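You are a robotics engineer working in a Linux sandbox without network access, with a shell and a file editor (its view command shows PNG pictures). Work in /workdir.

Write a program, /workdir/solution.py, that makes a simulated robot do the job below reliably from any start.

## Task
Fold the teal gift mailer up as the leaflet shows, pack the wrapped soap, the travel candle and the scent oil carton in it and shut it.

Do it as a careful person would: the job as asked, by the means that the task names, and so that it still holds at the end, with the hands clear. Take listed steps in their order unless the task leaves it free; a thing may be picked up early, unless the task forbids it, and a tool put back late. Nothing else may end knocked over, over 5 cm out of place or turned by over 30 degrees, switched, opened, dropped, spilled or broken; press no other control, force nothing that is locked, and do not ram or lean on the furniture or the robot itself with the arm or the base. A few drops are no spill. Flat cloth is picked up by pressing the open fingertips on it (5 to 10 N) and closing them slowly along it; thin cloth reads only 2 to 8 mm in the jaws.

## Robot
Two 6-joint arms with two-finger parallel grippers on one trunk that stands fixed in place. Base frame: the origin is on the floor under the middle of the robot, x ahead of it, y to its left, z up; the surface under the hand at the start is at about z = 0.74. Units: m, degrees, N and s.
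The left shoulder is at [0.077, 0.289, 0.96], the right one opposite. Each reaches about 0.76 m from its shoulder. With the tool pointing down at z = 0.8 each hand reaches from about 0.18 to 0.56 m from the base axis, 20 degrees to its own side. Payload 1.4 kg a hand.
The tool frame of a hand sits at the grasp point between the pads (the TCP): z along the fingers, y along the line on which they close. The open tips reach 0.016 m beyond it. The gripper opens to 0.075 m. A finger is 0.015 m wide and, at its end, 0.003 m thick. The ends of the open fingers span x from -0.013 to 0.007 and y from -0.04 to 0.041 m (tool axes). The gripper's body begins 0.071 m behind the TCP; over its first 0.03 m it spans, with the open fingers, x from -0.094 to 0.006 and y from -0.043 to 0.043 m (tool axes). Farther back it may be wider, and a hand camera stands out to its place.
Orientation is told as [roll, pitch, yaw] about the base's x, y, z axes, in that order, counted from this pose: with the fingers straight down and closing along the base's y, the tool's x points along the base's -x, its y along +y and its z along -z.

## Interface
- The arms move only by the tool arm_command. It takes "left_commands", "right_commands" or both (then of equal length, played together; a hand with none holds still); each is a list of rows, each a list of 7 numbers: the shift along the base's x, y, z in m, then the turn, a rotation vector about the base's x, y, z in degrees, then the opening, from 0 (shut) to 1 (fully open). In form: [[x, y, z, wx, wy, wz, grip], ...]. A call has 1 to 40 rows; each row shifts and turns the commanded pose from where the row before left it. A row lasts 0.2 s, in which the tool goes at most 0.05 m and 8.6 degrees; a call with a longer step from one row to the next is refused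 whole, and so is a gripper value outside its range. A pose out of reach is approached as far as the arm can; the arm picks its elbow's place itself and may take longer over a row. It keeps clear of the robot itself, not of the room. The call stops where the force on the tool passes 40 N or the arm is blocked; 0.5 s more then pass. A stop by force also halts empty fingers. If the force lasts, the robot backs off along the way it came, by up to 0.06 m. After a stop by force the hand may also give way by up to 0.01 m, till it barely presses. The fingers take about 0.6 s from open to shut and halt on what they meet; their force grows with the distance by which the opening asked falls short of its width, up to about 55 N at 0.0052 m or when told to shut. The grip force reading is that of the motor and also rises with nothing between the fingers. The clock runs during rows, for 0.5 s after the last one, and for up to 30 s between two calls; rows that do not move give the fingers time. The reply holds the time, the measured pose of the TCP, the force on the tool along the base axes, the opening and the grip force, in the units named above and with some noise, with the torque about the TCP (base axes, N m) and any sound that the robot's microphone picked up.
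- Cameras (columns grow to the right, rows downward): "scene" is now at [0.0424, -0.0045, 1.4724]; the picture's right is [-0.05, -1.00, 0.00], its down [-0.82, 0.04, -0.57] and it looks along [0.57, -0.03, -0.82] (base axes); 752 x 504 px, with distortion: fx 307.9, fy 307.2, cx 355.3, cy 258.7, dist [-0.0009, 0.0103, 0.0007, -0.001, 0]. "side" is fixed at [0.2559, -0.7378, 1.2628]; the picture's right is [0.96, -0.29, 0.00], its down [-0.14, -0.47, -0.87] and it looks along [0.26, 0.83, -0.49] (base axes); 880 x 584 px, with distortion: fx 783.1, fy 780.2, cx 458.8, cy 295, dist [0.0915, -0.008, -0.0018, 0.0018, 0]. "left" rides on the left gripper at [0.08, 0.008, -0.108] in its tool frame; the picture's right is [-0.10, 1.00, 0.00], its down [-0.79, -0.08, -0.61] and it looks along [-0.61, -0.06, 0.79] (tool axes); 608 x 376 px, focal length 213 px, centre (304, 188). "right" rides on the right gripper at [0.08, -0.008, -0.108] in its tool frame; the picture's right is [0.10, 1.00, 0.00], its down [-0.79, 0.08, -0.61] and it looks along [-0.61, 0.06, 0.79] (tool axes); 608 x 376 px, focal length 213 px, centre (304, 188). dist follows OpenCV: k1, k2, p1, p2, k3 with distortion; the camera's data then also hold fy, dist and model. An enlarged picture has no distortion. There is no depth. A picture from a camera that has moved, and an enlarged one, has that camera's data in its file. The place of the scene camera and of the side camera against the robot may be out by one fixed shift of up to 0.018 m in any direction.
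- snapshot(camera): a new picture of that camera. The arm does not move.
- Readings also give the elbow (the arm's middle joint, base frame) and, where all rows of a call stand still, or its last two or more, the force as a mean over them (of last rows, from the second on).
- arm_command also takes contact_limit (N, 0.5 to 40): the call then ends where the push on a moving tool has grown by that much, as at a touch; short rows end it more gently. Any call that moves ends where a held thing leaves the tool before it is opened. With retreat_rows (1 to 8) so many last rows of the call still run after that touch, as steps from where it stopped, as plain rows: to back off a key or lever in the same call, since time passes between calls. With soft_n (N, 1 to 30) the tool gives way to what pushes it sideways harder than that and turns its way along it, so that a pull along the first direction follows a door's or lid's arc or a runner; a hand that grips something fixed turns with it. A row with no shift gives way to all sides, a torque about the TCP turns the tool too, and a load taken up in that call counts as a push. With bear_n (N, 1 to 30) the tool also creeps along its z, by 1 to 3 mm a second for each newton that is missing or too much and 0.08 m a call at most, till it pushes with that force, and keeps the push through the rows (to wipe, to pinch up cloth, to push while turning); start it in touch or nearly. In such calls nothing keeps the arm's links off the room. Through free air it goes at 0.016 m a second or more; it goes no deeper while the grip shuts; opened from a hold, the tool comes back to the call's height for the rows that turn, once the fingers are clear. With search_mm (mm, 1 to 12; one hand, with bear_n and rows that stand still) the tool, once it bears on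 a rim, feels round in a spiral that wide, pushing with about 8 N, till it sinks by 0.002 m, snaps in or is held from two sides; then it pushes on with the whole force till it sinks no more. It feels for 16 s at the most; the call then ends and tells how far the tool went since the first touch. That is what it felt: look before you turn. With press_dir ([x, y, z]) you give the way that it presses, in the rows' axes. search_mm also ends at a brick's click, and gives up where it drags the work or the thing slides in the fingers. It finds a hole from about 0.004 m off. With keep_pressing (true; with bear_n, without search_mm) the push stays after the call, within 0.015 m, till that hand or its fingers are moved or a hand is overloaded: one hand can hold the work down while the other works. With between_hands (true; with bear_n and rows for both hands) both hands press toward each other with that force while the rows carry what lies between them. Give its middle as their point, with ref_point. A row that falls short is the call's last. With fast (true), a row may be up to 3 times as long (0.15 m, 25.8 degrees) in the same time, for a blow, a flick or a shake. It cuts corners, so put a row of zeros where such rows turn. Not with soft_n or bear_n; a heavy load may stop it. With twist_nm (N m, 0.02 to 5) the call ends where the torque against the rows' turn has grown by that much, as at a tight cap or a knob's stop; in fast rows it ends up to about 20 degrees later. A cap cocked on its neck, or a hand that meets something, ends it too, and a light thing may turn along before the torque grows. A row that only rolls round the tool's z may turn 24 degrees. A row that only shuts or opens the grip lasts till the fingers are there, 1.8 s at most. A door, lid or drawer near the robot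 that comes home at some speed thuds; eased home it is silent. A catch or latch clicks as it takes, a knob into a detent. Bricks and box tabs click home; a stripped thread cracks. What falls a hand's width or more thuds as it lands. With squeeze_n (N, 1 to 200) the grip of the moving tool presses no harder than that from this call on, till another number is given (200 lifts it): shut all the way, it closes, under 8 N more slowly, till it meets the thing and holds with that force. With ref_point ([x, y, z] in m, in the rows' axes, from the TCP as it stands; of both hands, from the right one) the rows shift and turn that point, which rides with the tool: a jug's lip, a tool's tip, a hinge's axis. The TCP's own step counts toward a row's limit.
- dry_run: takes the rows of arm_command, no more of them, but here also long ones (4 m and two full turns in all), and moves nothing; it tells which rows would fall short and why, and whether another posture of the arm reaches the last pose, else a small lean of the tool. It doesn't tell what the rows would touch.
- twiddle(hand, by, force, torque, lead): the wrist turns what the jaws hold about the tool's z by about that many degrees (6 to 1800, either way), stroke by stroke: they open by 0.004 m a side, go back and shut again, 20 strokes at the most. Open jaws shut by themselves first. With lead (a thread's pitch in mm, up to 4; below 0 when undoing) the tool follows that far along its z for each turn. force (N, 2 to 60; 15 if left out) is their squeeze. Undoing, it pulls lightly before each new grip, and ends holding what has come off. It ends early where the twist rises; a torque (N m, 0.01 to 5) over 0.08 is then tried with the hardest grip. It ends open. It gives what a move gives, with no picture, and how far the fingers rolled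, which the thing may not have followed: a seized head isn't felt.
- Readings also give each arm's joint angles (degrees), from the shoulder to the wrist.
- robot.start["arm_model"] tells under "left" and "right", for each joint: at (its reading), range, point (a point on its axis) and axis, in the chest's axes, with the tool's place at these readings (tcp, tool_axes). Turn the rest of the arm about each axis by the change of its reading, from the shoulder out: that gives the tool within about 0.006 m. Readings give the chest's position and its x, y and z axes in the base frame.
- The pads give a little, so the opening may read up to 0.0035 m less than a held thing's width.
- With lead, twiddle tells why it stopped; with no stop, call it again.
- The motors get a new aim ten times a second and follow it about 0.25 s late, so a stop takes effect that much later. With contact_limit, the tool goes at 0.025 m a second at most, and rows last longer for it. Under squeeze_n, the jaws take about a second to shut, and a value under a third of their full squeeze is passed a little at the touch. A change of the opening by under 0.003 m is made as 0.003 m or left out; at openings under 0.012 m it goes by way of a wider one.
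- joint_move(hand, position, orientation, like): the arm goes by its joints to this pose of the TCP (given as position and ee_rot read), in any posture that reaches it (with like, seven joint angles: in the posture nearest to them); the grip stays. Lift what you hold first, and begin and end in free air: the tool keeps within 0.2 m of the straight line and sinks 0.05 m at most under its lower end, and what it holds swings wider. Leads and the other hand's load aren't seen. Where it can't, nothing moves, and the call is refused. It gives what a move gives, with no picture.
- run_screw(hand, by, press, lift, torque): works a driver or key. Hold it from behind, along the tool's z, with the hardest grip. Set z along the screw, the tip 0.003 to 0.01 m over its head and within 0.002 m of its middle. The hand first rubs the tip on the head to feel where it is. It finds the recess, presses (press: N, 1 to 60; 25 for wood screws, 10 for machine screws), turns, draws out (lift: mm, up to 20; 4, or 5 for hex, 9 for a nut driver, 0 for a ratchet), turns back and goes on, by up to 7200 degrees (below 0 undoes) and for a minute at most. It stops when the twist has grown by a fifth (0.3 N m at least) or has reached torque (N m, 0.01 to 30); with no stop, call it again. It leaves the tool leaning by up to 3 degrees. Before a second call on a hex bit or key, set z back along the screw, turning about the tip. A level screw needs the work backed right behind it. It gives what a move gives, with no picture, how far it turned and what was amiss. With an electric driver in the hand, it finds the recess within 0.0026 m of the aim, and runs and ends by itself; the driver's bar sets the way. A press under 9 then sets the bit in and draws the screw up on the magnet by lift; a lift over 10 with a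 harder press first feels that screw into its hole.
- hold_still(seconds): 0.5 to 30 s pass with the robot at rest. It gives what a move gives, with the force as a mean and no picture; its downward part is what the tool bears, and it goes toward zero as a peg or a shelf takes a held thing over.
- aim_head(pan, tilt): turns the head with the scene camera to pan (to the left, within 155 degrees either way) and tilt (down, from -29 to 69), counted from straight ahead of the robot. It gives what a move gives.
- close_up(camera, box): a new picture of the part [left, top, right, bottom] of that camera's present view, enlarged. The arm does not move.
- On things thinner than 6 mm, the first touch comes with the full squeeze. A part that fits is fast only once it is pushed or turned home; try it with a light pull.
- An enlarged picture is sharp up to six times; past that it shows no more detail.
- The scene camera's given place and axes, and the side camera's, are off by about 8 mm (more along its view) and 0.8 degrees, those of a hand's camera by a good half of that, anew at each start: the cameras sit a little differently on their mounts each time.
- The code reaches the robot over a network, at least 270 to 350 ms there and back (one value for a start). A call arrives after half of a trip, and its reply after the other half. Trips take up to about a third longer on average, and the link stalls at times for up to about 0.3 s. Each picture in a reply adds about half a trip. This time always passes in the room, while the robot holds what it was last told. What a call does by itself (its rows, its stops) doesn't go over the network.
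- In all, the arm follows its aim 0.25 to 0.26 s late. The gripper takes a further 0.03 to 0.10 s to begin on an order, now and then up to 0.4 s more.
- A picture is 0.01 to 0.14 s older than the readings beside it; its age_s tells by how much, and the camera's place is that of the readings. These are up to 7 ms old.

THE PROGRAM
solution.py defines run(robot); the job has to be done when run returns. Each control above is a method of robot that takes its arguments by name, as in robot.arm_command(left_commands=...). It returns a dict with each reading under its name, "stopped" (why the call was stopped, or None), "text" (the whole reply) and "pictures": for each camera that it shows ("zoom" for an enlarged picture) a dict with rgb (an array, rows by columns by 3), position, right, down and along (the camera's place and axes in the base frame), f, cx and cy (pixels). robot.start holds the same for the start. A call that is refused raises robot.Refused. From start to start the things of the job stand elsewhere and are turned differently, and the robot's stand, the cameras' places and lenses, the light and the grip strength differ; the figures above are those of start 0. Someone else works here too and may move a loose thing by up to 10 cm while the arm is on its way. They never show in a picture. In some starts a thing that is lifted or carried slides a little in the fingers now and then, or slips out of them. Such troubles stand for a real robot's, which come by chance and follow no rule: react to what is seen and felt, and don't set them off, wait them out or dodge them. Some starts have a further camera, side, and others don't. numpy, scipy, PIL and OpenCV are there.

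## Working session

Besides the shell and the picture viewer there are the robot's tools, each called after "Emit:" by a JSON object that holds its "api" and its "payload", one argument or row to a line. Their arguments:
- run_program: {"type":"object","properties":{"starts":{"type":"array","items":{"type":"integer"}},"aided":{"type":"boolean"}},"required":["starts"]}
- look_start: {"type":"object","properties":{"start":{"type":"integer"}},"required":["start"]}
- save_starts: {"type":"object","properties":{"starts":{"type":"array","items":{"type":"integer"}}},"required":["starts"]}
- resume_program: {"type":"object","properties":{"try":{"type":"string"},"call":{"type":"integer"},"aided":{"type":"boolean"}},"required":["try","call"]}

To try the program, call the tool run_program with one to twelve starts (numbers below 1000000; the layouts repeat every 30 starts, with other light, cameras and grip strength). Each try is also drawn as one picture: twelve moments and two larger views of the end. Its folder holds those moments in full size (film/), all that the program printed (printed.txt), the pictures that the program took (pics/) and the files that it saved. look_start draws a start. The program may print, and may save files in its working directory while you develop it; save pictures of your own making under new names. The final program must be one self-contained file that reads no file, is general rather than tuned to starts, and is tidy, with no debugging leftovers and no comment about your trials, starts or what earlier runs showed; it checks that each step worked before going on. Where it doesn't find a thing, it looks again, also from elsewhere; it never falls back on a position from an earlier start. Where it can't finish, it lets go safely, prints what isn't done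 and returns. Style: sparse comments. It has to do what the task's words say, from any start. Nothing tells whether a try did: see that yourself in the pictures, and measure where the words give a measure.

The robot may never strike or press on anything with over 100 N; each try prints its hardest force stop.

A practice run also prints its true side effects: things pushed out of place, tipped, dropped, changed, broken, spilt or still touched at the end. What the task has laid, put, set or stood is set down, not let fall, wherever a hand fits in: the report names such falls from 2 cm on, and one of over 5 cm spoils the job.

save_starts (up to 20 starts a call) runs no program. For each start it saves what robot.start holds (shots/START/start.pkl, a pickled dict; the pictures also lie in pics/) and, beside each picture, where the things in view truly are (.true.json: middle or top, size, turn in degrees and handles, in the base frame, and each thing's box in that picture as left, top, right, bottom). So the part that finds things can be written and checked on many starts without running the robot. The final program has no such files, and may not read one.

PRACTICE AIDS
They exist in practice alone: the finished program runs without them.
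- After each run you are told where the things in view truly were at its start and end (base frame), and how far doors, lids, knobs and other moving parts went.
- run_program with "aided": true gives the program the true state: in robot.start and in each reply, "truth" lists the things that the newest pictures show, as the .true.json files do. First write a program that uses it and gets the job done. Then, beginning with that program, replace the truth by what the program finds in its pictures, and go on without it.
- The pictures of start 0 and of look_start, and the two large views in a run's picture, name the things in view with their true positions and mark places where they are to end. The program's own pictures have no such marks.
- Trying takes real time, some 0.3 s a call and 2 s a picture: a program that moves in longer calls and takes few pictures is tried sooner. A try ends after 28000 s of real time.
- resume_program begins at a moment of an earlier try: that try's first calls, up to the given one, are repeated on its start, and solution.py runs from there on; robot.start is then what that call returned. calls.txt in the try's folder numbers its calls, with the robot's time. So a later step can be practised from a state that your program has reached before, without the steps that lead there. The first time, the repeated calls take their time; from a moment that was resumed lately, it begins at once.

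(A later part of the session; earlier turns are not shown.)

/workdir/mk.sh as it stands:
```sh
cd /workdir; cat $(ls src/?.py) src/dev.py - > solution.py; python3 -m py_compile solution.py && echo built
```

```bash
cd /workdir && cat src/h.py src/k.py
```

```text
# ---------------------------------------------------------------- making the box

# How the hand stands (lean back, lean aside, roll) at each angle of an ear, stroke by stroke.
FRONT_STROKE = [(-70, 15, 15, -60), (-30, 15, 35, -60), (30, 22, 40, -60), (90, 15, 40, -60), (150, 3, 40, -60)]
FIRST_BACK_STROKE = [(-20, 12, 45, 0), (50, 20, 45, 0), (90, 20, 45, 8)]
LAST_BACK_STROKE = [(90, 35, 42, -90), (125, 32, 35, -90)]


def locked(side):
    """The creases that a finished side wall fixes."""
    own = {**ROLL, 'front ear': 90, 'back ear': 90}
    return {'front': 88, 'back': 88, **{(name, side): angle for name, angle in own.items()}}


class Builder(Handler):
    def __init__(self, robot):
        super().__init__(robot)
        self.pried = set()

    def pry_front(self):
        rot = self.stance(LEFT, [(0, a, -90) for a in (0, 12, -12)], (-80, 50), 27)
        self.pry(LEFT, 'front', (-108.7, 50), 60, rot, 32 if self.mailer.angles['front'] < 4 else 40)

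    def scoop(self, point, roll=15.0, force=(0, 0, 0)):
        """The open left hand, lying low, with its lower fingertip at a point."""
        rot = self.mailer.rot @ slant(LEFT, 25, 22) @ turn(EZ, roll)
        return Way(point + rot[:, 1] * FULL_GAP / 2 * np.sign(rot[2, 1]), rot, FULL_GAP, force)

    def raise_back(self):
        """Pressing the bent front flap flat tips the rest of the blank up, and a finger gets under the lid."""
        m, hands = self.mailer, self.hands
        spot, rot = m.at(-88, -30, CARD), self.stance(RIGHT, [(20, -35, 90), (30, -40, 90)], (-88, -30), 8)
        self.travel(RIGHT, pressing(spot + (10 + 40 * sin(m.angles['front'])) * EZ, rot))
        self.untouched = False
        hands.move({RIGHT: [pressing(spot, rot), pressing(spot, rot, 8)]}, step=8)
        self.travel(LEFT, self.scoop(m.at(120, 165, 17)), height=150)
        hands.move({LEFT: [self.scoop(m.at(145, 110, 17)), self.scoop(m.at(157, 85, 25))]}, step=15)
        tr(self, 'under', LEFT, RIGHT, fresh=True)  # dev
        self.lift_off(RIGHT)
        self.hold(RIGHT, (-25, -30), [(30, -35, 90), (35, -40, 90)], 16)

        def at(angle):
            normal = m.way(-sin(angle), 0, cos(angle))
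            return self.scoop(m.at(54 + 104 * cos(angle), 85, 104 * sin(angle)), 0.55 * angle + 7, 2 * normal)

        hands.move({LEFT: [at(a) for a in (30, 50, 70, 90)]}, step=15, rest=1)
        tr(self, 'raised', LEFT, RIGHT, fresh=True)  # dev
        hands.move({LEFT: [at(a) for a in (75, 60, 45, 30)] + [at(30).but(m.way(-25, 100, 30), force=0 * EZ)]}, step=20)
        self.lift_off(RIGHT, height=15)
        m.angles['back'] = 40

    def before_front(self, rest):
        """The left fingertip's path on the outside of the front wall."""
        m = self.mailer
        rot = self.stance(LEFT, [(b, 20, -90) for b in (30, 25, 20, 15)], (-112, 42))
        lean = np.degrees(np.arctan2(rot[:, 2] @ m.way(1, 0, 0), -rot[2, 2]))

        def at(angle, extra=0.0, clear=0.0):
            radius = np.interp(angle, (15, 45, 100, 140), (47, 45, 45, 43))
            clear += (54.6 - radius) * np.tan(np.radians(np.clip(100 - lean - angle, 0, 60)))
            push = (moment('front', angle, rest) + 27 * max(0, angle - 134)) / radius
            draw = push * np.interp(angle, (30, 70), (0.7, 0))
            return behind(m.folded({'front': angle}), 'front', (-54.1 - radius, 42), rot, push + extra, draw, clear)

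        start = at(rest, clear=6)
        start.tip[2] = max(start.tip[2], TABLE + jut(rot, -EZ) + 2)
        self.travel(LEFT, start.but(m.way(-6, 0, 0)))
        return at

    def fold_front(self, peak=154):
        self.hold(RIGHT, (20, -35), [(10, -45, 0), (18, -45, 0), (25, -45, 0)], 22)
        rest = self.mailer.angles['front']
        at = self.before_front(rest)
        self.sweep(LEFT, at, [*np.linspace(rest, 130, int((130 - rest) / 20) + 2), (130 + peak) / 2, peak])
        tr(self, 'peak', LEFT, RIGHT, fresh=True)  # dev
        self.hands.move({LEFT: [at(a) for a in (140, 130, 115, 100)] + [at(88, 0, 12)]}, step=15)
        self.lift_off(LEFT, height=50)
        self.lift_off(RIGHT, height=60)
        self.mailer.angles['front'] = rest_after(peak)

    def behind_lid(self, angle, extra=0.0, rest=999.0, slid=0.0):
        """The left fingertip behind the lid, with the back wall at this angle; slid takes it down onto the wall."""
        m, radius = self.mailer, 106 - 63 * slid
        toward, rise = np.interp(angle, (60, 110), (25, 10)), np.interp(angle, (60, 110), (22, 33)) + 27 * slid
        push = (moment('back', angle, rest) + 27 * max(0, angle - 134)) / radius
        return behind(m.folded({'back': angle}), 'back', (54.1 + radius, 76 - 14 * slid),
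                      m.rot @ slant(LEFT, toward, rise), push + extra)

    def reach_behind_lid(self):
        start = self.behind_lid(self.mailer.angles['back'] - 14)
        self.travel(LEFT, start.but(-90 * start.rot[:, 2]))
        self.untouched = False
        self.hands.move({LEFT: start}, step=20)

    def fold_back(self, peak=152):
        m, rest = self.mailer, self.mailer.angles['back']
        self.hold(RIGHT, (-15, -122), [(0, -40, 0), (10, -45, 0)], 22)
        self.reach_behind_lid()
        self.sweep(LEFT, lambda a, extra: self.behind_lid(a, extra, rest), np.linspace(rest, 126, 4), most=1)
        self.hands.move({LEFT: [self.behind_lid(124, 0, 68, k) for k in (0.25, 0.5, 0.75, 1)]}, step=12, rest=1)
        self.sweep(LEFT, lambda a, extra: self.behind_lid(a, extra, 68, 1), [124, 134, (134 + peak) / 2, peak])
        tr(self, 'peak', LEFT, RIGHT, fresh=True)  # dev
        ways = [self.behind_lid(a, 0, 86, 1) for a in (140, 130, 115, 100, 85)]
        self.hands.move({LEFT: ways + [ways[-1].but(m.way(25, 0, 0)), ways[-1].but(m.way(25, 120, 60))]}, step=18)
        self.lift_off(RIGHT)
        m.angles['back'] = rest_after(peak)

    def stroke_ear(self, name, stroke, peak, room=10):
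        m, side = self.mailer, name[1]
        rest, (angles, *leans) = m.angles[name], np.array(stroke).T

        def at(angle, rest, clear=0.0):
            back, aside, roll = (np.interp(angle, angles, lean) for lean in leans)
            point = (71 * np.sign(PANELS[name].outline[0, 0]), 126 * side)
            return behind(m.folded({name: angle}), name, point, m.rot @ posture(back, side * aside, side * roll),
                          moment(name, angle, rest) / 36, 0, clear)

        start, after = at(min(rest, 75) - 8, rest, clear=room), max(rest, rest_after(peak))
        self.travel(side, start.but(m.way(0, 45 * side, 45)), height=70)
        self.untouched = False
        self.hands.move({side: [start] + [at(a, rest) for a in np.arange(peak, rest - 8, -12)[::-1]]}, step=15, rest=1)
        tr(self, f'ear {peak:.0f}', side, fresh=True)  # dev
        ways = [at(after + k * (peak - after), after, c) for k, c in ((0.7, 0), (0.4, 2), (0.1, 6), (-0.1, 10))]
        self.hands.move({side: ways + [ways[-1].but(m.way(0, 55 * side, 55))]}, step=20)
        m.angles[name] = after

    def hold_panel(self, side):
        self.hold(side, (0, 125 * side), [(b, a * side, -90 * side) for b, a in ((15, 25), (20, 40))], 20)

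    def fold_ears(self, side, least=82):
        angles, front, back = self.mailer.angles, ('front ear', side), ('back ear', side)
        if angles['outer', -side] < 20:
            self.hold_panel(-side)
        else:
            self.grip_wall(-side, 12)
        if angles[back] < 25:
            self.stroke_ear(back, FIRST_BACK_STROKE, 86)
        if angles[front] < least:
            self.stroke_ear(front, FRONT_STROKE, 164, room=17)
        if angles[back] < least:
            self.stroke_ear(back, LAST_BACK_STROKE, 164)
        self.withdraw(-side)

    def square_walls(self):
        """Nudge the front and back wall upright, so that the ears lie under the side walls' tops."""
        m = self.mailer
        self.hold_panel(RIGHT)
        self.reach_behind_lid()
        ways = [self.behind_lid(a, 0, 78) for a in (80, 90, 98, 98, 88, 76, 68)]
        self.hands.move({LEFT: ways + [ways[-1].but(m.way(0, 120, 30))]}, step=15)
        self.hands.move({LEFT: Way(m.at(-110, 200, 130), m.rot @ posture(20, 20, -90))})
        at = self.before_front(m.angles['front'])
        self.hands.move({LEFT: [at(85), at(96, 1), at(96, 1), at(88), at(78, 0, 10)]}, step=8)
        self.lift_off(LEFT, RIGHT, height=50)
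        m.angles.update(front=85, back=85)

    def pry_side(self, side, top=35):
        """Lift the free edge of a side panel. Beside a raised lid, the hand has to lean and keep to the front."""
        m, name = self.mailer, ('inner', side)
        edges = ({27: (-10, 208.8), 21: (-27, 211.2), 34: (-10, 208.8), 15: (-32, 211.2)} if m.angles['back'] > 25
                 else {lean: (0, 208.8) for lean in (8, -3, 18, 28, -14)})

        def margin(option):
            hand, lean = option
            return min(self.hands.arms[hand].margin(pressing(
                m.at(edges[lean][0], y * side, z), m.rot @ turn(PANELS[name].axis, rock) @ posture(lean), 27))
                for y, z, rock in ((178, 9, 0), (174, 20, top)))

        hand, lean = first_fit([(hand, lean) for lean in edges for hand in (side, -side)], margin)
        self.pry(hand, name, edges[lean] * vec(1, side), 60, m.rot @ posture(lean), top)
        m.angles[name] = 12
        self.pried.add(side)

    def rolling(self, side, angle, lean):
        """The finger that rolls a side wall over. The angle is that of the inner wall against the table."""
        m = self.mailer
        outer, top, inner = ((name, side) for name in ('outer', 'top', 'inner'))
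        first = m.angles[top] + m.angles[inner]
        wall = np.clip(angle - first - np.interp(angle - first, (0, 30), (0, 15)), m.angles[outer], 90)
        strip = np.clip(angle - wall - m.angles[inner] - 10, m.angles[top], 80)
        shape = m.folded({outer: wall, top: strip, inner: angle - wall - strip})
        reach = np.interp(angle, (min(first, 30), 55), (38, 17))
        rot = m.rot @ posture(np.interp(angle, (55, 110), (15, lean)),
                              side * np.interp(angle, (55, 110, 170), (45, 25, 0)))
        way = behind(shape, inner, (0, (155.1 + reach) * side), rot)
        push = np.interp(angle, (115, 130), (1.4, 4.6))
        gap = np.interp(angle, (115, 150), (0, 1)) * max(0, 110 - side * m.local(way.tip)[1])
        return way.but(side * gap / 2 * rot[:, 1], gap=gap,
                       force=push * m.way(0, -side * sin(min(angle, 180)), cos(min(angle, 180))))

    def astride(self, side, lean, gap, height, down=0.0, clear=0.0):
        """Open jaws on both sides of a side wall, the outer finger close to it."""
        m = self.mailer
        return Way(m.at(0, side * (94.6 + clear - gap / 2), height), m.rot @ posture(lean), gap, -down * EZ)

    def shearing(self, side, lean, tilt, along=-5.0, height=17.0, squeeze=36.0):
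        """Jaws shut on a side wall and tilted toward the box, which drives the inner wall down."""
        m = self.mailer
        rot = m.rot @ turn(EX, side * tilt) @ posture(lean)
        return Way(m.at(along, 85 * side, height) + side * rot[:, 1] * (4.5 * cos(tilt) + 20 * sin(tilt)), rot, 0,
                   -16 * EZ, m.way(side * squeeze * 35 * min(1, tilt / 3), 0, 0))

    def wall_lean(self, side):
        return self.easiest(side, (27, 33, 39), lambda b: [self.shearing(side, b, tilt) for tilt in (0, 17)])

    def hold_base(self, side):
        """Bear on the base, with the hand leaning between the front wall and the lid."""
        m, out = self.mailer, 40 if self.tabs[side] else 56
        spots = [(m.at(75 * sin(back) / cos(back) - 46, out * side, CARD), m.rot @ posture(back, aside * side))
                 for back, aside in ((23, 15), (19, 17), (15, 20), (32, 20))]
        self.press({side: self.easiest(side, spots, lambda spot: [pressing(*spot, 18)])}, 18)

    def shear_home(self, side, lean, squeeze):
        """With the jaws astride a rolled wall: reach down, pinch it, drive the tabs into their slots and let go."""
        m, hands, others = self.mailer, self.hands, self.hands.clicks - self.tabs[side]
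        down, self.untouched = 1.0, False
        for _ in range(7):
            hands.move({side: self.astride(side, lean, 32, 21, down)}, step=6, rest=1)
            tr(self, f'down {down:.1f} {hands.gap(side):.1f}', side, fresh=True)  # dev
            high = m.local(hands.tip(side))[2] - 21
            if -5 < high < 4:
                break
            down = down + min(0.25 * high, 2) if high > 0 else min(down, 1) + 0.15 * high
        try:
            hands.move({side: [self.astride(side, lean, gap, 21, 1) for gap in (28, 24, 20, 16)]}, step=6)
            hands.move({side: self.astride(side, lean, 9, 21, 1).but(gap=0)}, squeeze_n=squeeze, rest=5)
            along, _, height = m.local(hands.tip(side))
            tr(self, f'pinched {hands.gap(side):.1f}', side, fresh=True)  # dev
            if not 6 < hands.gap(side) < 14:
                raise Halted('the side wall is not in the jaws')
            m.angles.update(locked(side))
            if hands.tip(-side)[2] < TABLE + 50:
                self.park(-side)
            for tilt in (0, 9, 14, 18, 22):
                hands.move({side: self.shearing(side, lean, tilt, along, height, squeeze)}, step=5, rest=1)
                tr(self, f'tilt {tilt} {hands.gap(side):.1f}', side, fresh=True)  # dev
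                if hands.clicks - others >= 2:
                    break
        finally:
            self.tabs[side] = hands.clicks - others
        if not self.tabs[side]:
            # A wall that has not locked springs against the jaws, and would take the box up with them.
            tilt = 0
            hands.move({side: self.shearing(side, lean, 0, along, height).but(force=-3 * EZ)}, step=5)
            self.hold_base(-side)
        loose = self.shearing(side, lean, tilt, along, height, 0).but(force=-2 * EZ)
        hands.move({side: [loose.but(gap=gap) for gap in (0, 14 + tilt, 18 + tilt)] + [
            self.astride(side, lean, *step) for step in ((36, 30, 0, 6), (44, 60, 0, 12), (60, 125, 0, 15))]},
            step=12, squeeze_n=200)

    def roll_over(self, side, lean):
        """Get a fingertip under the pried edge and roll the side panel up and over."""
        m, hands, first = self.mailer, self.hands, self.mailer.rolled(side)
        start = self.rolling(side, first, lean).but(force=0 * EZ)
        if first < 30:
            start.tip = m.at(0, 197 * side, jut(start.rot, -EZ))
            outside = start.but(m.way(0, 22 * side, 0))
            self.travel(side, outside.but(7 * EZ))
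            hands.move({side: outside.but(-6 * EZ)}, step=6, rest=1)
            say('   table', hands.tip(side)[2] - start.tip[2])  # dev
            start.tip[2] = outside.tip[2] = min(hands.tip(side)[2], start.tip[2] + 5) + 2.5
            hands.move({side: [outside.but(4 * EZ), outside, start]}, step=10)
            tr(self, 'under', side)  # dev
        else:
            self.travel(side, start.but(m.way(0, 25 * side * sin(first), -25 * cos(first))), height=130)
            hands.move({side: start}, step=10)
        self.pried.discard(side)
        hands.move({side: [self.rolling(side, a, lean) for a in np.arange(195, first + 4, -7.8)[::-1]]}, step=15)
        tr(self, 'rolled', side, fresh=True)  # dev
        if m.local(hands.tip(side))[2] < 43:
            raise Halted('the side panel has not come along')

    def roll_again(self, side, lean):
        """Raise a curled side panel that has sprung back with the outer finger, and bend it in with the inner one."""
        m, name = self.mailer, ('outer', side)
        first = m.angles[name]

        def at(wall, tilt, gap, down=0.0, clear=0.0):
            rot = m.rot @ turn(EX, -side * tilt) @ posture(lean * (1 - tilt / 100))
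            way = behind(m.folded({name: wall}), name, (0, 136 * side), rot, 2 * (not clear), 0, clear)
            return way.but(-side * gap / 2 * rot[:, 1], gap=gap, force=way.force - down * EZ)

        start = at(first, 47, 75, clear=10)
        self.travel(side, start.but(-60 * start.rot[:, 2]), height=150)
        rising = [at(a, 47, np.interp(a, (60, 90), (75, 62))) for a in np.linspace(first, 90, 5)]
        self.hands.move({side: [start, *rising, at(90, 30, 50, 1), at(90, 15, 42, 3), at(90, 5, 38, 4)]}, step=10)

    def flatten_wing(self, side):
        """Bend a wing back, out of the way of the rising side panel."""
        m, name = self.mailer, ('wing', side)
        rest = max(12, m.angles[name])

        def at(angle, push=0.0, clear=0.0):
            shape = m.folded({name: angle, 'lid': m.angles['lid'] - 3 * push})
            return behind(shape, name, (168, 116 * side), m.rot @ slant(side, 70, 35), -push, 0, -clear)

        start = at(rest, clear=25)
        self.travel(side, start.but(-40 * start.rot[:, 2]), height=140)
        self.hands.move({side: [start] + [at(a, 2.4) for a in np.linspace(rest, -0.6 * rest - 4, 5)]}, step=10, rest=2)
        tr(self, 'wing', side, fresh=True)  # dev
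        away = at(rest / 2, clear=15)
        self.hands.move({side: [away, away.but(-50 * away.rot[:, 2]), away.but(m.way(-40, 100 * side, 25))]}, step=20)
        m.angles[name] = 0

    def roll_side(self, side):
        m, lean = self.mailer, self.wall_lean(side)
        self.hold_base(-side)
        if m.angles['wing', side] > (2 if self.tabs[-side] else 25):
            self.flatten_wing(side)
        if m.angles['top', side] + m.angles['inner', side] < 65:
            self.roll_over(side, lean)
            self.hands.move({side: self.astride(side, lean, 36, 44, 2, 8)}, step=5)
        else:
            self.roll_again(side, lean)
        tr(self, 'bent', side, fresh=True)  # dev
        self.hands.move({side: self.astride(side, lean, 33, 33, 2, 1)}, step=5)
        self.shear_home(side, lean, 36)

    def seat_side(self, side):
        """Another go at the tabs of a wall that stands but has not clicked home."""
        lean = self.wall_lean(side)
        self.travel(side, self.astride(side, lean, 32, 80, 0, 10), height=110)
        self.hands.move({side: self.astride(side, lean, 32, 30, 0, 10)}, step=12)
        self.shear_home(side, lean, 55)
# ---------------------------------------------------------------- the job

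# Places that suit the arms: y, then x and heading.
FOLDING_PLACES = [(90, 413, 5), (150, 415, 7), (200, 408, 11), (240, 397, 14), (280, 388, 18)]
LAST_WALL_PLACES = [(90, 424, 2), (200, 424, 5)]
PACKING_PLACES = [(40, 415, 0), (200, 420, 4)]


class Job(Closer):
    def folding_steps(self):
        m, angles = self.mailer, self.mailer.angles
        for side in (RIGHT, LEFT):
            if self.tabs[side] == 1:
                yield 2, None, self.seat_side, side
        if all(self.tabs.values()):
            return
        places = LAST_WALL_PLACES if self.tabs[RIGHT] else FOLDING_PLACES
        if (self.tabs[RIGHT] or angles['outer', RIGHT] < 20) and self.route(places, 16):
            yield 4, None, self.slide, places, 16
        for side in SIDES:
            if not self.tabs[side] and m.rolled(side) < (6 if side in self.pried else 22):
                yield 6, 'a side wall does not come up', self.pry_side, side
        if angles['front'] < (17 if angles['back'] < 25 else 13):
            yield 5, 'the front wall does not come up', self.pry_front
        if angles['back'] < 25:
            yield 4, 'the back wall does not come up', self.raise_back
        for name, fold in (('front', self.fold_front), ('back', self.fold_back)):
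            if angles[name] < 68:
                yield 4, f'the {name} wall does not stay up', fold
        for side in (RIGHT, LEFT):
            if self.tabs[side]:
                continue
            if m.rolled(side) > 250:
                yield 3, 'a side wall does not lock', self.seat_side, side
            least = min(angles['front ear', side], angles['back ear', side])
            if least < 82 and angles['outer', side] < 20:
                most, fault = (2, None) if least > 70 else (5, 'an ear does not stay in')
                yield most, fault, self.fold_ears, side
            if min(angles['front'], angles['back']) < 81 and side == RIGHT:
                yield 2, None, self.square_walls
            yield 5, 'a side wall does not lock', self.roll_side, side

    def packing_steps(self):
        if self.route(PACKING_PLACES, 45):
            yield 2, None, self.slide, PACKING_PLACES, 45
        self.find_goods()
        shoulder = self.hands.arms[RIGHT].points[0]
        for good in sorted(self.goods, key=lambda g: (not g.round, np.linalg.norm(g.foot - shoulder))):
            if not self.packed(good):
                yield 7, f'the {good.name} is not in the box', self.pack, good

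    def closing_steps(self):
        angles = self.mailer.angles
        if angles['lid'] > 20:
            self.look_at_lid()
        if angles['lid'] < 12 and self.route(PACKING_PLACES, 45, slack=5):
            yield 3, None, self.slide, PACKING_PLACES, 45
        if angles['tuck'] < 55 and angles['lid'] + angles['tuck'] < 95:
            yield 3, None, self.fold_tuck
        if angles['lid'] < 28:
            for side in (RIGHT, LEFT):
                if angles['wing', side] < 86 or side in self.catching:
                    yield 5, 'a wing does not stay in' if angles['wing', side] < 75 else None, self.fold_wing, side
            yield 4, None, self.crease_lid
        if angles['lid'] < 61:
            yield 5, 'the lid does not shut', self.tuck_in
        if angles['lid'] < 80 or not self.lid_down:
            yield 3, 'the lid does not stay shut', self.press_lid

    def slide(self, ideal, room):
        route = self.route(ideal, room)
        say('   route', route[0], route[-1], len(route))  # dev
        if any(self.tabs.values()):
            self.slide_box(route)
        else:
            self.slide_blank(route)

    def work(self, steps):
        """Do the first step that is wanted and has tries left, look, and go on till none is wanted.
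        A step is its number of tries, what is wrong if they fail (None if it can be left), and what to call."""
        tries = Counter()
        for _ in range(80):
            before, self.untouched = self.mailer.folded({}), True
            try:
                for most, fault, action, *args in steps():
                    key = action.__name__, repr(args)
                    if tries[key] < most:
                        break
                    if fault:
                        raise GiveUp(fault)
                else:
                    return
                tries[key] += 1
                dev_step(self, key, tries[key])  # dev
                action(*args)
                self.park(*SIDES)
            except Halted as why:
                say('   HALTED', why)  # dev
                self.get_clear()
            self.look(before)
        raise GiveUp('the work does not get on')


def run(robot):
    robot = Counted(robot)  # dev
    job = Job(robot)
    left = [('folded', job.folding_steps), ('packed', job.packing_steps), ('shut', job.closing_steps)]
    try:
        job.calibrate()
        job.look(job.mailer)
        while left:
            job.work(left[0][1])
            left.pop(0)
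        print('The mailer is folded, packed and shut.')
    except Exception as why:
        job.get_clear()
        print(f"Not done: the mailer is not {', not '.join(name for name, _ in left)} ({why}).")
    dev_end(job)  # dev
```

```bash
cd /workdir && cat src/j.py; cat r.sh rr.sh; head -5 runs/086_start140/calls.txt; ls runs/086_start140 runs/086_start140/pics | head -40
```

```text
# ---------------------------------------------------------------- shutting

# How the hand stands (swing toward the robot, rise over the table) at each angle of a wing.
WING_STROKE = [(0, 32, 32), (35, 55, 34), (62, 70, 33), (90, 62, 32), (120, 55, 30), (160, 55, 28)]
# Tucking in: the angles of the lid and the flap, the hand's lean, the far finger's room, the push along X and down.
TUCKING = [(50, 80, 25, 16, 1.0, 0.5), (52, 92, 28, 12, 1.9, 0.8), (53, 102, 30, 7, 2.8, 1.0),
           (55, 110, 31, 2, 3.1, 1.1), (59, 112, 33, 0, 2.9, 1.4), (64, 112, 35, 0, 2.6, 1.7),
           (68, 110, 35, 0, 2.4, 2.0), (71, 107, 33, 0, 2.0, 2.2)]


class Closer(Packer):
    catching = ()  # the wings that may have kept the lid from going down
    lid_down = False  # a fingertip has felt the lid lie on the box
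    nudge = 0  # how much farther in the tuck flap is to be pushed than planned

    def steady_box(self, side, force=16):
        """A fingertip bears on the narrow top of a side wall, out of the lid's way."""
        m, hands, spot = self.mailer, self.hands, vec(-12, 88 * side, 57)
        rot = self.stance(side, [(back, 30 * side) for back in (28, 36)], spot[:2], force + 2, spot[2])
        aim = way = pressing(m.at(*spot), rot)

        def miss():
            return (hands.tip(side) - way.tip) @ m.rot

        self.travel(side, way.but(10 * EZ))
        for _ in range(9):
            hands.move({side: [aim.but(6 * EZ), aim.but(-3 * EZ)]}, step=8, rest=1)
            tr(self, f'landed {miss()[1]:.1f}', side)  # dev
            if abs(miss()[1]) < 2:
                hands.move({side: [aim.but(force=-share * force * EZ) for share in (0.35, 0.7, 1)]}, rest=1)
                tr(self, 'bearing', side)  # dev
                if -4 < side * miss()[1] < 3.3:
                    break
            aim = aim.but(m.way(0, -0.8 * miss()[1], 0))
        if np.linalg.norm(miss() / [15, 4.5, 12]) > 1:
            raise Halted('the finger is not on the wall')
        hands.arms[side].shift = hands.arms[side].shift - 0.85 * (miss()[2] - 1) * EZ
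        del hands.goals[side]  # once unloaded it must not bear down again, as it would slip off

    def at_wing(self, side, angle, rest, clear=0.0):
        """A finger behind a wing: at first its side takes the wing's edge, later its tip pushes on."""
        name, (angles, *leans) = ('wing', side), np.array(WING_STROKE).T
        toward, rise = (np.interp(angle, angles, lean) for lean in leans)
        m, overlap = self.mailer, np.interp(angle, (0, 70, 120, 160), (13, 11, 10, 12))
        shape = m.folded({name: angle, 'lid': m.angles['lid'] + np.interp(angle, (0, 70, 100, 160), (0, 2, 0, -8))})
        push = moment(name, angle, rest) / np.interp(angle, (50, 75, 130), (48, 35, 45))
        slope = np.tan(np.radians(max(0, toward - angle)))
        way = behind(shape, name, (160, (128.3 - overlap) * side), m.rot @ slant(side, toward, rise),
                     push, 0.8 * slope * push, clear + overlap * slope)
        return way.but(force=way.force - 0.3 * push * sin(angle) * EZ)

    def fold_wing(self, side, peak=178):
        m, rest = self.mailer, self.mailer.angles['wing', side]
        self.grip_wall(-side, 14)
        start = self.at_wing(side, rest - 8, rest, clear=10)
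        self.travel(side, start.but(m.way(0, 55 * side, 25)), height=130)
        self.hands.move({side: start}, step=20)
        if self.follow(side, [self.at_wing(side, a, rest) for a in np.arange(peak, rest + 5, -20)[::-1]], 2.5) > 16:
            raise Halted('the wing does not go round')
        tr(self, 'peak', side, -side, fresh=True)  # dev
        ways = [self.at_wing(side, angle, 100, clear) for angle, clear in ((150, 0), (125, 0), (100, 3), (80, 10))]
        self.hands.move({side: ways + [ways[-1].but(m.way(-20, 70 * side, 30))]}, step=10)
        self.withdraw(-side)
        m.angles['wing', side], self.catching = 97, [s for s in self.catching if s != side]

    def best_hand(self, asides, ways):
        """The hand, and its lean to its own side, that get through ways(lean) most easily."""
        def ease(option):
            side, aside = option
            return min(*map(self.hands.arms[side].margin, ways(aside)), 20 - abs(aside) / 6)

        return max(((side, side * aside) for side in SIDES for aside in asides), key=ease)

    def on_tuck(self, lid, angle, aside, gap=0.0, push=0.0, lid_rest=0.0):
        """Jaws astride the tuck flap, come from its free edge."""
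        m, side = self.mailer, np.sign(aside)
        axes, shift = m.folded({'lid': lid, 'tuck': angle}).frames()['tuck']
        rot = axes @ turn(EY, 90) @ posture(0, aside, -90 * side)
        return Way(axes @ vec(226.3, 25 * side, CARD / 2) + shift, rot, gap,
                   (push + moment('lid', -lid, -lid_rest)) / 104 * m.way(cos(lid), 0, sin(lid)), m.way(0, -push, 0))

    def fold_tuck(self, peak=126, back=-42):
        """Crease the tuck flap, bending the lid back as far as the wrist needs it."""
        m, hands, lid, rest = self.mailer, self.hands, self.mailer.angles['lid'], self.mailer.angles['tuck']
        side, aside = self.best_hand(
            (30, 42, 54), lambda a: [self.on_tuck(lid, rest, a), self.on_tuck(back, peak, a, push=160)])
        after, lid_after = max(rest, rest_after(peak)), -rest_after(-back)
        self.steady_box(-side)
        around = self.on_tuck(lid, rest, aside, gap=60, lid_rest=lid)
        self.travel(side, around.but(m.way(0, 85 * side, 5)), height=150)
        hands.move({side: around}, step=15)
        hands.move({side: around.but(gap=0)}, squeeze_n=30, rest=5)
        tr(self, f'astride {hands.gap(side):.1f}', side, -side, fresh=True)  # dev
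        if not 1 < hands.gap(side) < 6:
            raise Halted('the tuck flap is not in the jaws')
        hands.move({side: [self.on_tuck(b, a, aside, push=moment('tuck', a, rest))
                           for b, a in np.linspace((lid, rest), (back, peak), 7)[1:]]}, step=10, rest=2)
        tr(self, f'tuck {hands.gap(side):.1f}', side, fresh=True)  # dev
        ways = [self.on_tuck(b, a, aside, 0, moment('tuck', a, after), lid_after)
                for b, a in np.linspace((back, peak), (lid_after, after), 4)]
        hands.move({side: ways}, step=12)
        tr(self, 'eased', side, fresh=True)  # dev
        around = ways[-1].but(gap=40)
        hands.move({side: [around] * 3 + [around.but(m.way(0, 100 * side, 5))]}, step=15, squeeze_n=200)
        self.withdraw(-side)
        m.angles.update(lid=lid_after, tuck=after)

    def fork(self, lean):
        """The left hand's axes with its jaws along X, come from the left."""
        return self.mailer.rot @ turn(EY, -lean) @ posture(0, 42, -90)

    def on_lid(self, lid, force=0.0, lean=-10, gap=42, reach=71):
        """The far fingertip on the lid."""
        rot = self.fork(lean)
        way = behind(self.mailer.folded({'back': 90, 'lid': lid}), 'lid', (108.7 + reach, -22), rot, force)
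        return way.but(-gap / 2 * rot[:, 1], gap=gap, moment=np.cross(gap / 2 * rot[:, 1], way.force))

    def crease_lid(self, peak=78):
        """Bend the lid well down with the tuck flap still outside. It comes back half way, and stays pliant."""
        m, rest = self.mailer, self.mailer.angles['lid']
        self.steady_box(RIGHT, 21)

        def at(lid, rest=rest):
            return self.on_lid(lid, moment('lid', lid, rest) / 72, lean=6, gap=0, reach=81)

        self.travel(LEFT, at(rest - 16).but(m.way(0, 150, 0)), height=130)
        self.hands.move({LEFT: at(rest - 16)}, step=20)
        if self.follow(LEFT, [at(lid) for lid in np.arange(peak, rest + 4, -14)[::-1]], 3, 0.07) > 16:
            self.catching = SIDES
            raise Halted('the lid does not go down')
        easing = [at(lid, 42) for lid in (62, 48, 34, 22)]
        self.hands.move({LEFT: easing + [at(22).but(70 * EZ, force=0 * EZ)]}, step=15)
        self.withdraw(RIGHT)
        m.angles['lid'] = 42

    def over_corner(self, lid, tuck, lean, room, along=0.0, down=0.0, reach=36):
        """The near fingertip on the tuck flap and the far one over the lid."""
        m, rot = self.mailer, self.fork(lean)
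        axes, shift = m.folded({'back': 90, 'lid': lid, 'tuck': tuck}).frames()['tuck']
        gap = min(64, (reach * sin(tuck) + 2) / cos(lid - lean) + room)
        return pressing(axes @ vec(212.3 + reach, -22, 0) + shift, rot).but(
            gap / 2 * rot[:, 1], gap=gap, force=m.way(along, 0, -down))

    def press_home(self):
        m, hands = self.mailer, self.hands
        hands.move({LEFT: [self.on_lid(91, force) for force in (7, 12, 17)]}, step=8, rest=1)
        tr(self, f'pressed {hands.tip(LEFT)[2] - self.on_lid(91).tip[2]:.1f}', LEFT, RIGHT, fresh=True)  # dev
        self.lid_down = hands.tip(LEFT)[2] < self.on_lid(85).tip[2]
        self.lift_off(LEFT, height=70)
        m.angles.update(lid=90, tuck=88)

    def tuck_in(self):
        """Bring the lid down with the tuck flap bent in, so that it passes inside the front wall."""
        m, hands, rest = self.mailer, self.hands, self.mailer.angles['tuck']
        self.steady_box(RIGHT, 21)
        start = self.over_corner(m.angles['lid'] + m.angles['back'] - 90, rest, 22, 28)
        self.travel(LEFT, start.but(14 * EZ), height=170)
        ways = [self.over_corner(*step).but(m.way(self.nudge * (step[1] > 100), 0, 0))
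                for step in TUCKING if step[1] > rest + 4]
        if self.follow(LEFT, ways, 3, 0.06, near=4) > 10:
            way = Way(*hands.pose(LEFT), 66)
            self.nudge += -4 if m.local(way.tip)[0] > m.local(ways[-1].tip)[0] + 6 else 3
            hands.move({LEFT: [way.but(m.way(-10, 0, 0))] * 3}, step=8)
            raise Halted('the tuck flap does not go in')
        for step in ((72, 4, 14), (75, 4.5, -10)):
            hands.move({LEFT: self.on_lid(*step)}, step=8, rest=1)
            tr(self, f'over {step}', LEFT, RIGHT, fresh=True)  # dev
        self.press_home()
        self.withdraw(RIGHT)

    def press_lid(self):
        self.travel(LEFT, self.on_lid(80).but(35 * EZ), height=150)
        self.press_home()

    def look_at_lid(self):
        """From above, a shut lid has the outline of a half open one, so the right hand looks at it from aside."""
        m = self.mailer
        poses = [m.rot @ slant(RIGHT, toward, rise) for rise in (26, 34) for toward in (35, 20, 50)]
        self.travel(RIGHT, self.easiest(RIGHT, [Way(m.at(0, 0, 60) - rot @ vec(-20, 0, 210), rot, FULL_GAP)
                                                for rot in poses], lambda way: [way]), height=150)
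        view = self.hand_view(RIGHT)
        self.park(RIGHT)
        dev_keep(self, view, m, m, ['lid', 'tuck'])  # dev
        m.angles['lid'], m.angles['tuck'] = read_lid(m, view)
        say('  lid', m.angles['lid'], m.angles['tuck'])  # dev

# usage: sh r.sh TRY CKNAME 'python statements before work' 'steps'
sh mk.sh <<F
def run(robot):
    j=resume(robot,Job,'$1','$2')
    $3
    try: j.look(j.mailer); ${4:-j.work(j.folding_steps); j.work(j.packing_steps); j.work(j.closing_steps)}
    except GiveUp as e: print('GIVEUP',e)
    except Stop: return
    dev_end(j)
F
# usage: sh rr.sh "TRY:CK TRY:CK ..." 'setup' 'steps'
sh mk.sh <<F
def run(robot):
    j=resume(robot,Job,*pick_ck(robot,'$1'))
    $2
    try: j.look(j.mailer); ${3:-j.work(j.folding_steps); j.work(j.packing_steps); j.work(j.closing_steps)}
    except GiveUp as e: print('GIVEUP',e)
    except Stop: return
    dev_end(j)
F
1 2.5 s arm_command
2 3.9 s aim_head
3 4.2 s snapshot
4 4.8 s close_up
5 5.3 s snapshot
runs/086_start140:
calls.txt
film
film.png
pics
printed.txt
solution.py

runs/086_start140/pics:
000_left.json
000_left.png
000_right.json
000_right.png
000_scene.json
000_scene.png
000_side.json
000_side.png
003_scene.json
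003_scene.png
004_zoom.json
004_zoom.png
005_scene.json
005_scene.png
007_left.json
007_left.png
010_left.json
010_left.png
013_left.json
013_left.png
015_left.json
015_left.png
018_left.json
018_left.png
021_left.json
021_left.png
025_right.json
025_right.png
027_right.json
027_right.png
030_right.json
```

```bash
cd /workdir && sh mk.sh </dev/null && for s in 124 125 126 128 140 143 144 145; do echo $s $(wc -l < runs/086_start$s/calls.txt) $(tail -1 runs/086_start$s/calls.txt) $(cat runs/086_start$s/printed.txt | head -3); done
```

```text
built
124 602 602 1300.4 s arm_command Not done: the mailer is not shut (the lid does not shut).
125 200 200 499.7 s arm_command Not done: the mailer is not folded, not packed, not shut (the back wall does not stay up).
126 202 202 540.6 s arm_command Not done: the mailer is not folded, not packed, not shut (an ear does not stay in).
128 367 367 1003.9 s arm_command Not done: the mailer is not folded, not packed, not shut (a side wall does not lock).
140 261 261 660.5 s arm_command Not done: the mailer is not folded, not packed, not shut (an ear does not stay in).
143 271 271 677.6 s arm_command Not done: the mailer is not folded, not packed, not shut (an ear does not stay in).
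144 228 228 588.9 s arm_command Not done: the mailer is not folded, not packed, not shut (the mailer is not to be seen).
145 649 649 1388.0 s arm_command Not done: the mailer is not shut (the lid does not shut).
```

Emit:
{"api": "run_program", "payload": {
  "starts": [124,125,126,128,140,143,144,145],
  "aided": true
}}

```text
start 124: the program ran to its end; ended at 1039 s after 473 calls; force stops 0; side effects: none; picture: runs/087_start124/film.png
truly, at the start (base frame, m): teal gift mailer middle [0.416, 0.211, 0.741], turned -66.0 degrees; wrapped soap middle [0.48, -0.061, 0.759], turned -161.0 degrees; teal gift mailer inside top [0.42, 0.212, 0.743], turned -66.0 degrees; travel candle middle [0.502, -0.149, 0.761], turned -164.0 degrees; scent oil carton middle [0.533, -0.228, 0.761], turned -169.0 degrees; teal gift mailer front wall middle [0.342, 0.177, 0.741], turned to 0.0 degrees (shut 90.0, open 0.0); teal gift mailer right front ear middle [0.39, 0.074, 0.741], turned to -0.0 degrees (shut 90.0, open 0.0); teal gift mailer left front ear middle [0.296, 0.281, 0.741], turned to -0.0 degrees (shut 90.0, open 0.0); teal gift mailer right outer wall middle [0.466, 0.1, 0.741], turned to -0.0 degrees (shut 90.0, open 0.0); teal gift mailer right wall top middle [0.479, 0.072, 0.741], turned to 0.0 degrees (shut 90.0, open 0.0); teal gift mailer left outer wall middle [0.366, 0.321, 0.741], turned to -0.0 degrees (shut 90.0, open 0.0); teal gift mailer right inner wall middle [0.491, 0.045, 0.741], turned to 0.0 degrees (shut 90.0, open 0.0); teal gift mailer back wall middle [0.491, 0.244, 0.741], turned to -0.0 degrees (shut 90.0, open 0.0); teal gift mailer left wall top middle [0.354, 0.349, 0.741], turned to 0.0 degrees (shut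 90.0, open 0.0); teal gift mailer right back ear middle [0.536, 0.14, 0.741], turned to 0.0 degrees (shut 90.0, open 0.0); teal gift mailer left inner wall middle [0.341, 0.376, 0.741], turned to 0.0 degrees (shut 90.0, open 0.0)
truly, at the end (base frame, m): teal gift mailer middle [0.425, 0.111, 0.741], turned -85.0 degrees; wrapped soap middle [0.417, 0.069, 0.753], turned -176.0 degrees; teal gift mailer inside top [0.429, 0.112, 0.743], turned -85.0 degrees; travel candle middle [0.438, 0.128, 0.755], turned -179.0 degrees; scent oil carton middle [0.413, 0.166, 0.755], turned -173.0 degrees; teal gift mailer left wall top middle [0.418, 0.201, 0.797], turned to 89.2 degrees (shut 90.0, open 0.0); teal gift mailer left front ear middle [0.387, 0.199, 0.768], turned to 89.5 degrees (shut 90.0, open 0.0); teal gift mailer left outer wall middle [0.418, 0.205, 0.769], turned to 89.5 degrees (shut 90.0, open 0.0); teal gift mailer left inner wall middle [0.418, 0.198, 0.77], turned to 90.1 degrees (shut 90.0, open 0.0); teal gift mailer left lid wing middle [0.419, 0.192, 0.774], turned to 92.3 degrees (shut 90.0, open 0.0); teal gift mailer left back ear middle [0.448, 0.204, 0.767], turned to 89.5 degrees (shut 90.0, open 0.0); teal gift mailer front wall middle [0.371, 0.107, 0.769], turned to 89.2 degrees (shut 90.0, open 0.0); teal gift mailer tuck flap middle [0.374, 0.107, 0.768], turned to 88.2 degrees (shut 90.0, open 0.0); teal gift mailer lid middle [0.425, 0.111, 0.794], turned to 91.3 degrees (shut 90.0, open 0.0); gift goods board middle [0.506, -0.148, 0.744], turned -164.0 degrees; teal gift mailer back wall middle [0.478, 0.116, 0.769], turned to 91.2 degrees (shut 90.0, open 0.0)
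truly, parts that move: teal gift mailer front wall turns from 90 (shut) to 0 (open) degrees: 0 at the start, 0 to 150.4 on the way, 89.2 at the end; teal gift mailer right front ear turns from 90 (shut) to 0 (open) degrees: -0 at the start, -40.2 to 166.5 on the way, 89.5 at the end; teal gift mailer left front ear turns from 90 (shut) to 0 (open) degrees: -0 at the start, -40.2 to 151.8 on the way, 89.5 at the end; teal gift mailer right outer wall turns from 90 (shut) to 0 (open) degrees: -0 at the start, -0.1 to 90.8 on the way, 89.5 at the end; teal gift mailer right wall top turns from 90 (shut) to 0 (open) degrees: 0 at the start, 0 to 96.9 on the way, 93.5 at the end; teal gift mailer left outer wall turns from 90 (shut) to 0 (open) degrees: -0 at the start, -0.4 to 90.4 on the way, 89.5 at the end; teal gift mailer right inner wall turns from 90 (shut) to 0 (open) degrees: 0 at the start, 0 to 109.6 on the way, 85.8 at the end; teal gift mailer back wall turns from 90 (shut) to 0 (open) degrees: -0 at the start, -0 to 148.7 on the way, 91.2 at the end
1] | Lou=90 |  
  landed -2.3 l:[-13.  86.  63.] F[ 1.5 -0.8 -3.5] |  |  
  landed -2.1 l:[-14.  86.  63.] F[ 1.6 -0.3 -3. ] |  |  
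  landed -0.1 l:[-14.  88.  63.] F[ 1.5 -0.4 -2.8] |  |  
  bearing l:[-13.  86.  63.] F[ -0.5   1.8 -15.2] | Lou=90 Lto=84 Lin=95 |  
  astride 2.3 r:[ 60. -25. 172.] F[-0.7 -0.8  0.4] l:[-13.  86.  61.] F[ -0.7   1.9 -14.9] | Lto=88 Lin=91 | [424. 108.   5.] 
  tuck 2.3 r:[117. -28. 138.] F[ 2.3  0.8 -2. ] | back=84 lid=-33 tuck=121 | [425. 109.   5.] 
  eased r:[ 79. -25. 164.] F[-3.2 -2.5  0.6] | back=89 lid=-16 tuck=66 | [425. 109.   5.] 
  look 350 [421.4 123.3   5. ] 0.76/308 lid=-14 tuck=64 | off [-3.6 14.3 -0. ] Lto 80!=89 Lin 100!=90
== fold_wing-1 call 350 t=823
  peak r:[ 73. -48. 107.] F[ 2.5  0.7 -1.3] l:[-13.  88.  38.] F[ -0.3   0.4 -13.4] | lid=-23 tuck=65 Lto=90 Rwi=172 | [424. 108.   5.] 
  look 382 [421.2 122.7   5.1] 0.76/324 Rwi=92 | off [-3.8 14.7  0.1] Lto 80!=89 Lin 100!=90
== fold_wing1 call 382 t=877
  peak l:[ 74.  51. 106.] F[ 2.2 -0.9 -1.3] r:[-20. -87.  39.] F[  0.1  -0.3 -14.1] | lid=-24 Lin=90 Lwi=172 Rwi=93 | [425. 108.   5.] 
  look 412 [421.7 123.7   4.9] 0.77/330 Lwi=91 | off [-3.3 14.7 -0.1] Lto 80!=89 Lin 100!=90
== crease_lid1 call 412 t=931
  landed 1.5 r:[-11. -87.  62.] F[ 0.5  0.8 -1.3] | lid=-15 Lwi=92 Rin=99 |  
  bearing r:[-10. -86.  60.] F[ -1.4  -1.4 -19.5] | Rto=95 Rin=86 |  
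  look 438 [420.9 123.3   4.8] 0.54/148 lid=75 tuck=58 | off [-4.1 14.3 -0.2] lid 75!=41 tuck 58!=65 Lto 80!=89 Lin 100!=90
  lid 42.4 68.2
== tuck_in1 call 442 t=984
  landed 1.0 r:[-11. -87.  62.] F[ 0.6  0.9 -1.5] | back=91 lid=41 |  
  bearing r:[-10. -86.  61.] F[ -1.2  -1.2 -20.3] |  |  
  ! 459 arm_command stopped in row 8 (left hand): the held thing left the tool; the commanded pose is now the measured one []
  over (72, 4, 14) l:[-46. -17.  67.] F[-0.9  0.5 -1.6] r:[-10. -85.  62.] F[ 0.1 -0.1 -1.8] | lid=83 tuck=96 Rto=94 | [425. 111.   5.] 
  over (75, 4.5, -10) l:[-45. -16.  75.] F[-0.7  0.1 -1.9] r:[-10. -85.  62.] F[ 0.1 -0.1 -1.8] |  | [425. 111.   5.] 
  pressed 0.4 l:[-44. -17.  64.] F[ -0.8  -0.9 -17.8] r:[-10. -85.  62.] F[ 0.1 -0.1 -1.7] | lid=91 tuck=88 | [425. 111.   5.] 
  look 469 [421.5 125.9   4.7] 0.52/156 lid=90 tuck=88 | off [-3.5 14.9 -0.3] back 88!=91 Lto 80!=89 Lin 100!=90
  lid 86.9 88
The mailer is folded, packed and shut.
== end call 473 t=1039
END front=89 back=91 lid=91 tuck=88 Lfrea=90 Lbaea=90 Lou=90 Lto=89 Lin=90 Lwi=92 Rfrea=90 Rbaea=90 Rou=90 Rto=94 Rin=86 Rwi=93

start 125: the program ran to its end; ended at 1139 s after 515 calls; force stops 1, the hardest at 40 N; side effects: none; picture: runs/087_start125/film.png
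truly, at the start (base frame, m): teal gift mailer middle [0.387, 0.163, 0.741], turned -53.0 degrees; wrapped soap middle [0.411, -0.265, 0.759], turned -11.0 degrees; teal gift mailer inside top [0.39, 0.166, 0.743], turned -53.0 degrees; travel candle middle [0.437, -0.179, 0.761], turned -14.0 degrees; scent oil carton middle [0.451, -0.095, 0.761], turned -19.0 degrees; teal gift mailer front wall middle [0.322, 0.115, 0.741], turned to 0.0 degrees (shut 90.0, open 0.0); teal gift mailer right front ear middle [0.391, 0.024, 0.741], turned to -0.0 degrees (shut 90.0, open 0.0); teal gift mailer left front ear middle [0.255, 0.206, 0.741], turned to -0.0 degrees (shut 90.0, open 0.0); teal gift mailer right outer wall middle [0.46, 0.066, 0.741], turned to -0.0 degrees (shut 90.0, open 0.0); teal gift mailer left outer wall middle [0.315, 0.26, 0.741], turned to -0.0 degrees (shut 90.0, open 0.0); teal gift mailer back wall middle [0.453, 0.212, 0.741], turned to -0.0 degrees (shut 90.0, open 0.0); teal gift mailer right wall top middle [0.478, 0.042, 0.741], turned to 0.0 degrees (shut 90.0, open 0.0); teal gift mailer left wall top middle [0.296, 0.285, 0.741], turned to 0.0 degrees (shut 90.0, open 0.0); teal gift mailer right inner wall middle [0.496, 0.018, 0.741], turned to 0.0 degrees (shut 90.0, open 0.0); teal gift mailer right back ear middle [0.519, 0.121, 0.741], turned to 0.0 degrees (shut 90.0, open 0.0); teal gift mailer left inner wall middle [0.278, 0.309, 0.741], turned to 0.0 degrees (shut 90.0, open 0.0)
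truly, at the end (base frame, m): teal gift mailer middle [0.435, 0.091, 0.742], turned -91.0 degrees; wrapped soap middle [0.428, 0.046, 0.754], turned 0.0 degrees; teal gift mailer inside top [0.439, 0.091, 0.743], turned -91.0 degrees; travel candle middle [0.449, 0.104, 0.755], turned -32.0 degrees; scent oil carton middle [0.43, 0.148, 0.755], turned 0.0 degrees; gift goods board middle [0.433, -0.178, 0.744], turned -14.0 degrees; teal gift mailer left front ear middle [0.406, 0.181, 0.768], turned to 89.5 degrees (shut 90.0, open 0.0); teal gift mailer left wall top middle [0.436, 0.181, 0.796], turned to 93.1 degrees (shut 90.0, open 0.0); teal gift mailer left outer wall middle [0.436, 0.184, 0.769], turned to 89.5 degrees (shut 90.0, open 0.0); teal gift mailer left inner wall middle [0.436, 0.177, 0.769], turned to 86.2 degrees (shut 90.0, open 0.0); teal gift mailer left lid wing middle [0.437, 0.171, 0.774], turned to 94.3 degrees (shut 90.0, open 0.0); teal gift mailer left back ear middle [0.466, 0.18, 0.767], turned to 89.5 degrees (shut 90.0, open 0.0); teal gift mailer front wall middle [0.381, 0.092, 0.769], turned to 89.4 degrees (shut 90.0, open 0.0); teal gift mailer tuck flap middle [0.384, 0.092, 0.768], turned to 88.0 degrees (shut 90.0, open 0.0); teal gift mailer lid middle [0.435, 0.091, 0.794], turned to 91.5 degrees (shut 90.0, open 0.0)
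truly, parts that move: teal gift mailer front wall turns from 90 (shut) to 0 (open) degrees: 0 at the start, 0 to 153.5 on the way, 89.4 at the end; teal gift mailer right front ear turns from 90 (shut) to 0 (open) degrees: -0 at the start, -51.5 to 170.6 on the way, 89.5 at the end; teal gift mailer left front ear turns from 90 (shut) to 0 (open) degrees: -0 at the start, -51.5 to 153.4 on the way, 89.5 at the end; teal gift mailer right outer wall turns from 90 (shut) to 0 (open) degrees: -0 at the start, -0.1 to 90.6 on the way, 89.5 at the end; teal gift mailer left outer wall turns from 90 (shut) to 0 (open) degrees: -0 at the start, -0.3 to 90.4 on the way, 89.5 at the end; teal gift mailer back wall turns from 90 (shut) to 0 (open) degrees: -0 at the start, -0 to 148.7 on the way, 91 at the end; teal gift mailer right wall top turns from 90 (shut) to 0 (open) degrees: 0 at the start, -0.3 to 97.4 on the way, 94.9 at the end; teal gift mailer left wall top turns from 90 (shut) to 0 (open) degrees: 0 at the start, 0 to 98.3 on the way, 93.1 at the end
.2  -0.5 -13.5] | lid=-26 Lto=93 Lwi=172 Rto=80 Rwi=94 | [427. 105.   6.] 
  look 426 [443.2 102.    4.3] 0.71/303 Lwi=93 | off [15.2 -4.  -1.7] Lto 80!=93 Lin 100!=86
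== crease_lid1 call 426 t=972
  landed 3.3 r:[-10. -85.  63.] F[ 0.4  0.6 -0.8] | lid=-14 Lwi=94 |  
  landed 2.1 r:[-12. -86.  62.] F[ 0.7  0.4 -0.8] |  |  
  landed 0.6 r:[-12. -87.  62.] F[ 0.9  0.4 -1. ] |  |  
  bearing r:[-14. -83.  61.] F[ -0.7  -2.1 -18.8] | Rto=95 Rin=86 |  
  landed -4.4 r:[-13. -92.  61.] F[ 1.   0.6 -1.2] | Rto=94 |  
  landed -1.6 r:[ -9. -90.  61.] F[ 0.7  0.6 -0.8] |  |  
  bearing r:[-10. -86.  60.] F[ -1.1  -2.  -19. ] | Rto=95 |  
  look 458 [442.3  96.5   2.6] 0.52/182 lid=47 tuck=60 | off [15.3 -4.5 -1.4] lid 47!=43 tuck 60!=64 Lto 80!=93 Lin 100!=86
  lid 44.4 67.5
== tuck_in1 call 462 t=1040
  landed 2.7 r:[-11. -85.  62.] F[ 0.4  0.5 -1.1] | back=91 lid=43 |  
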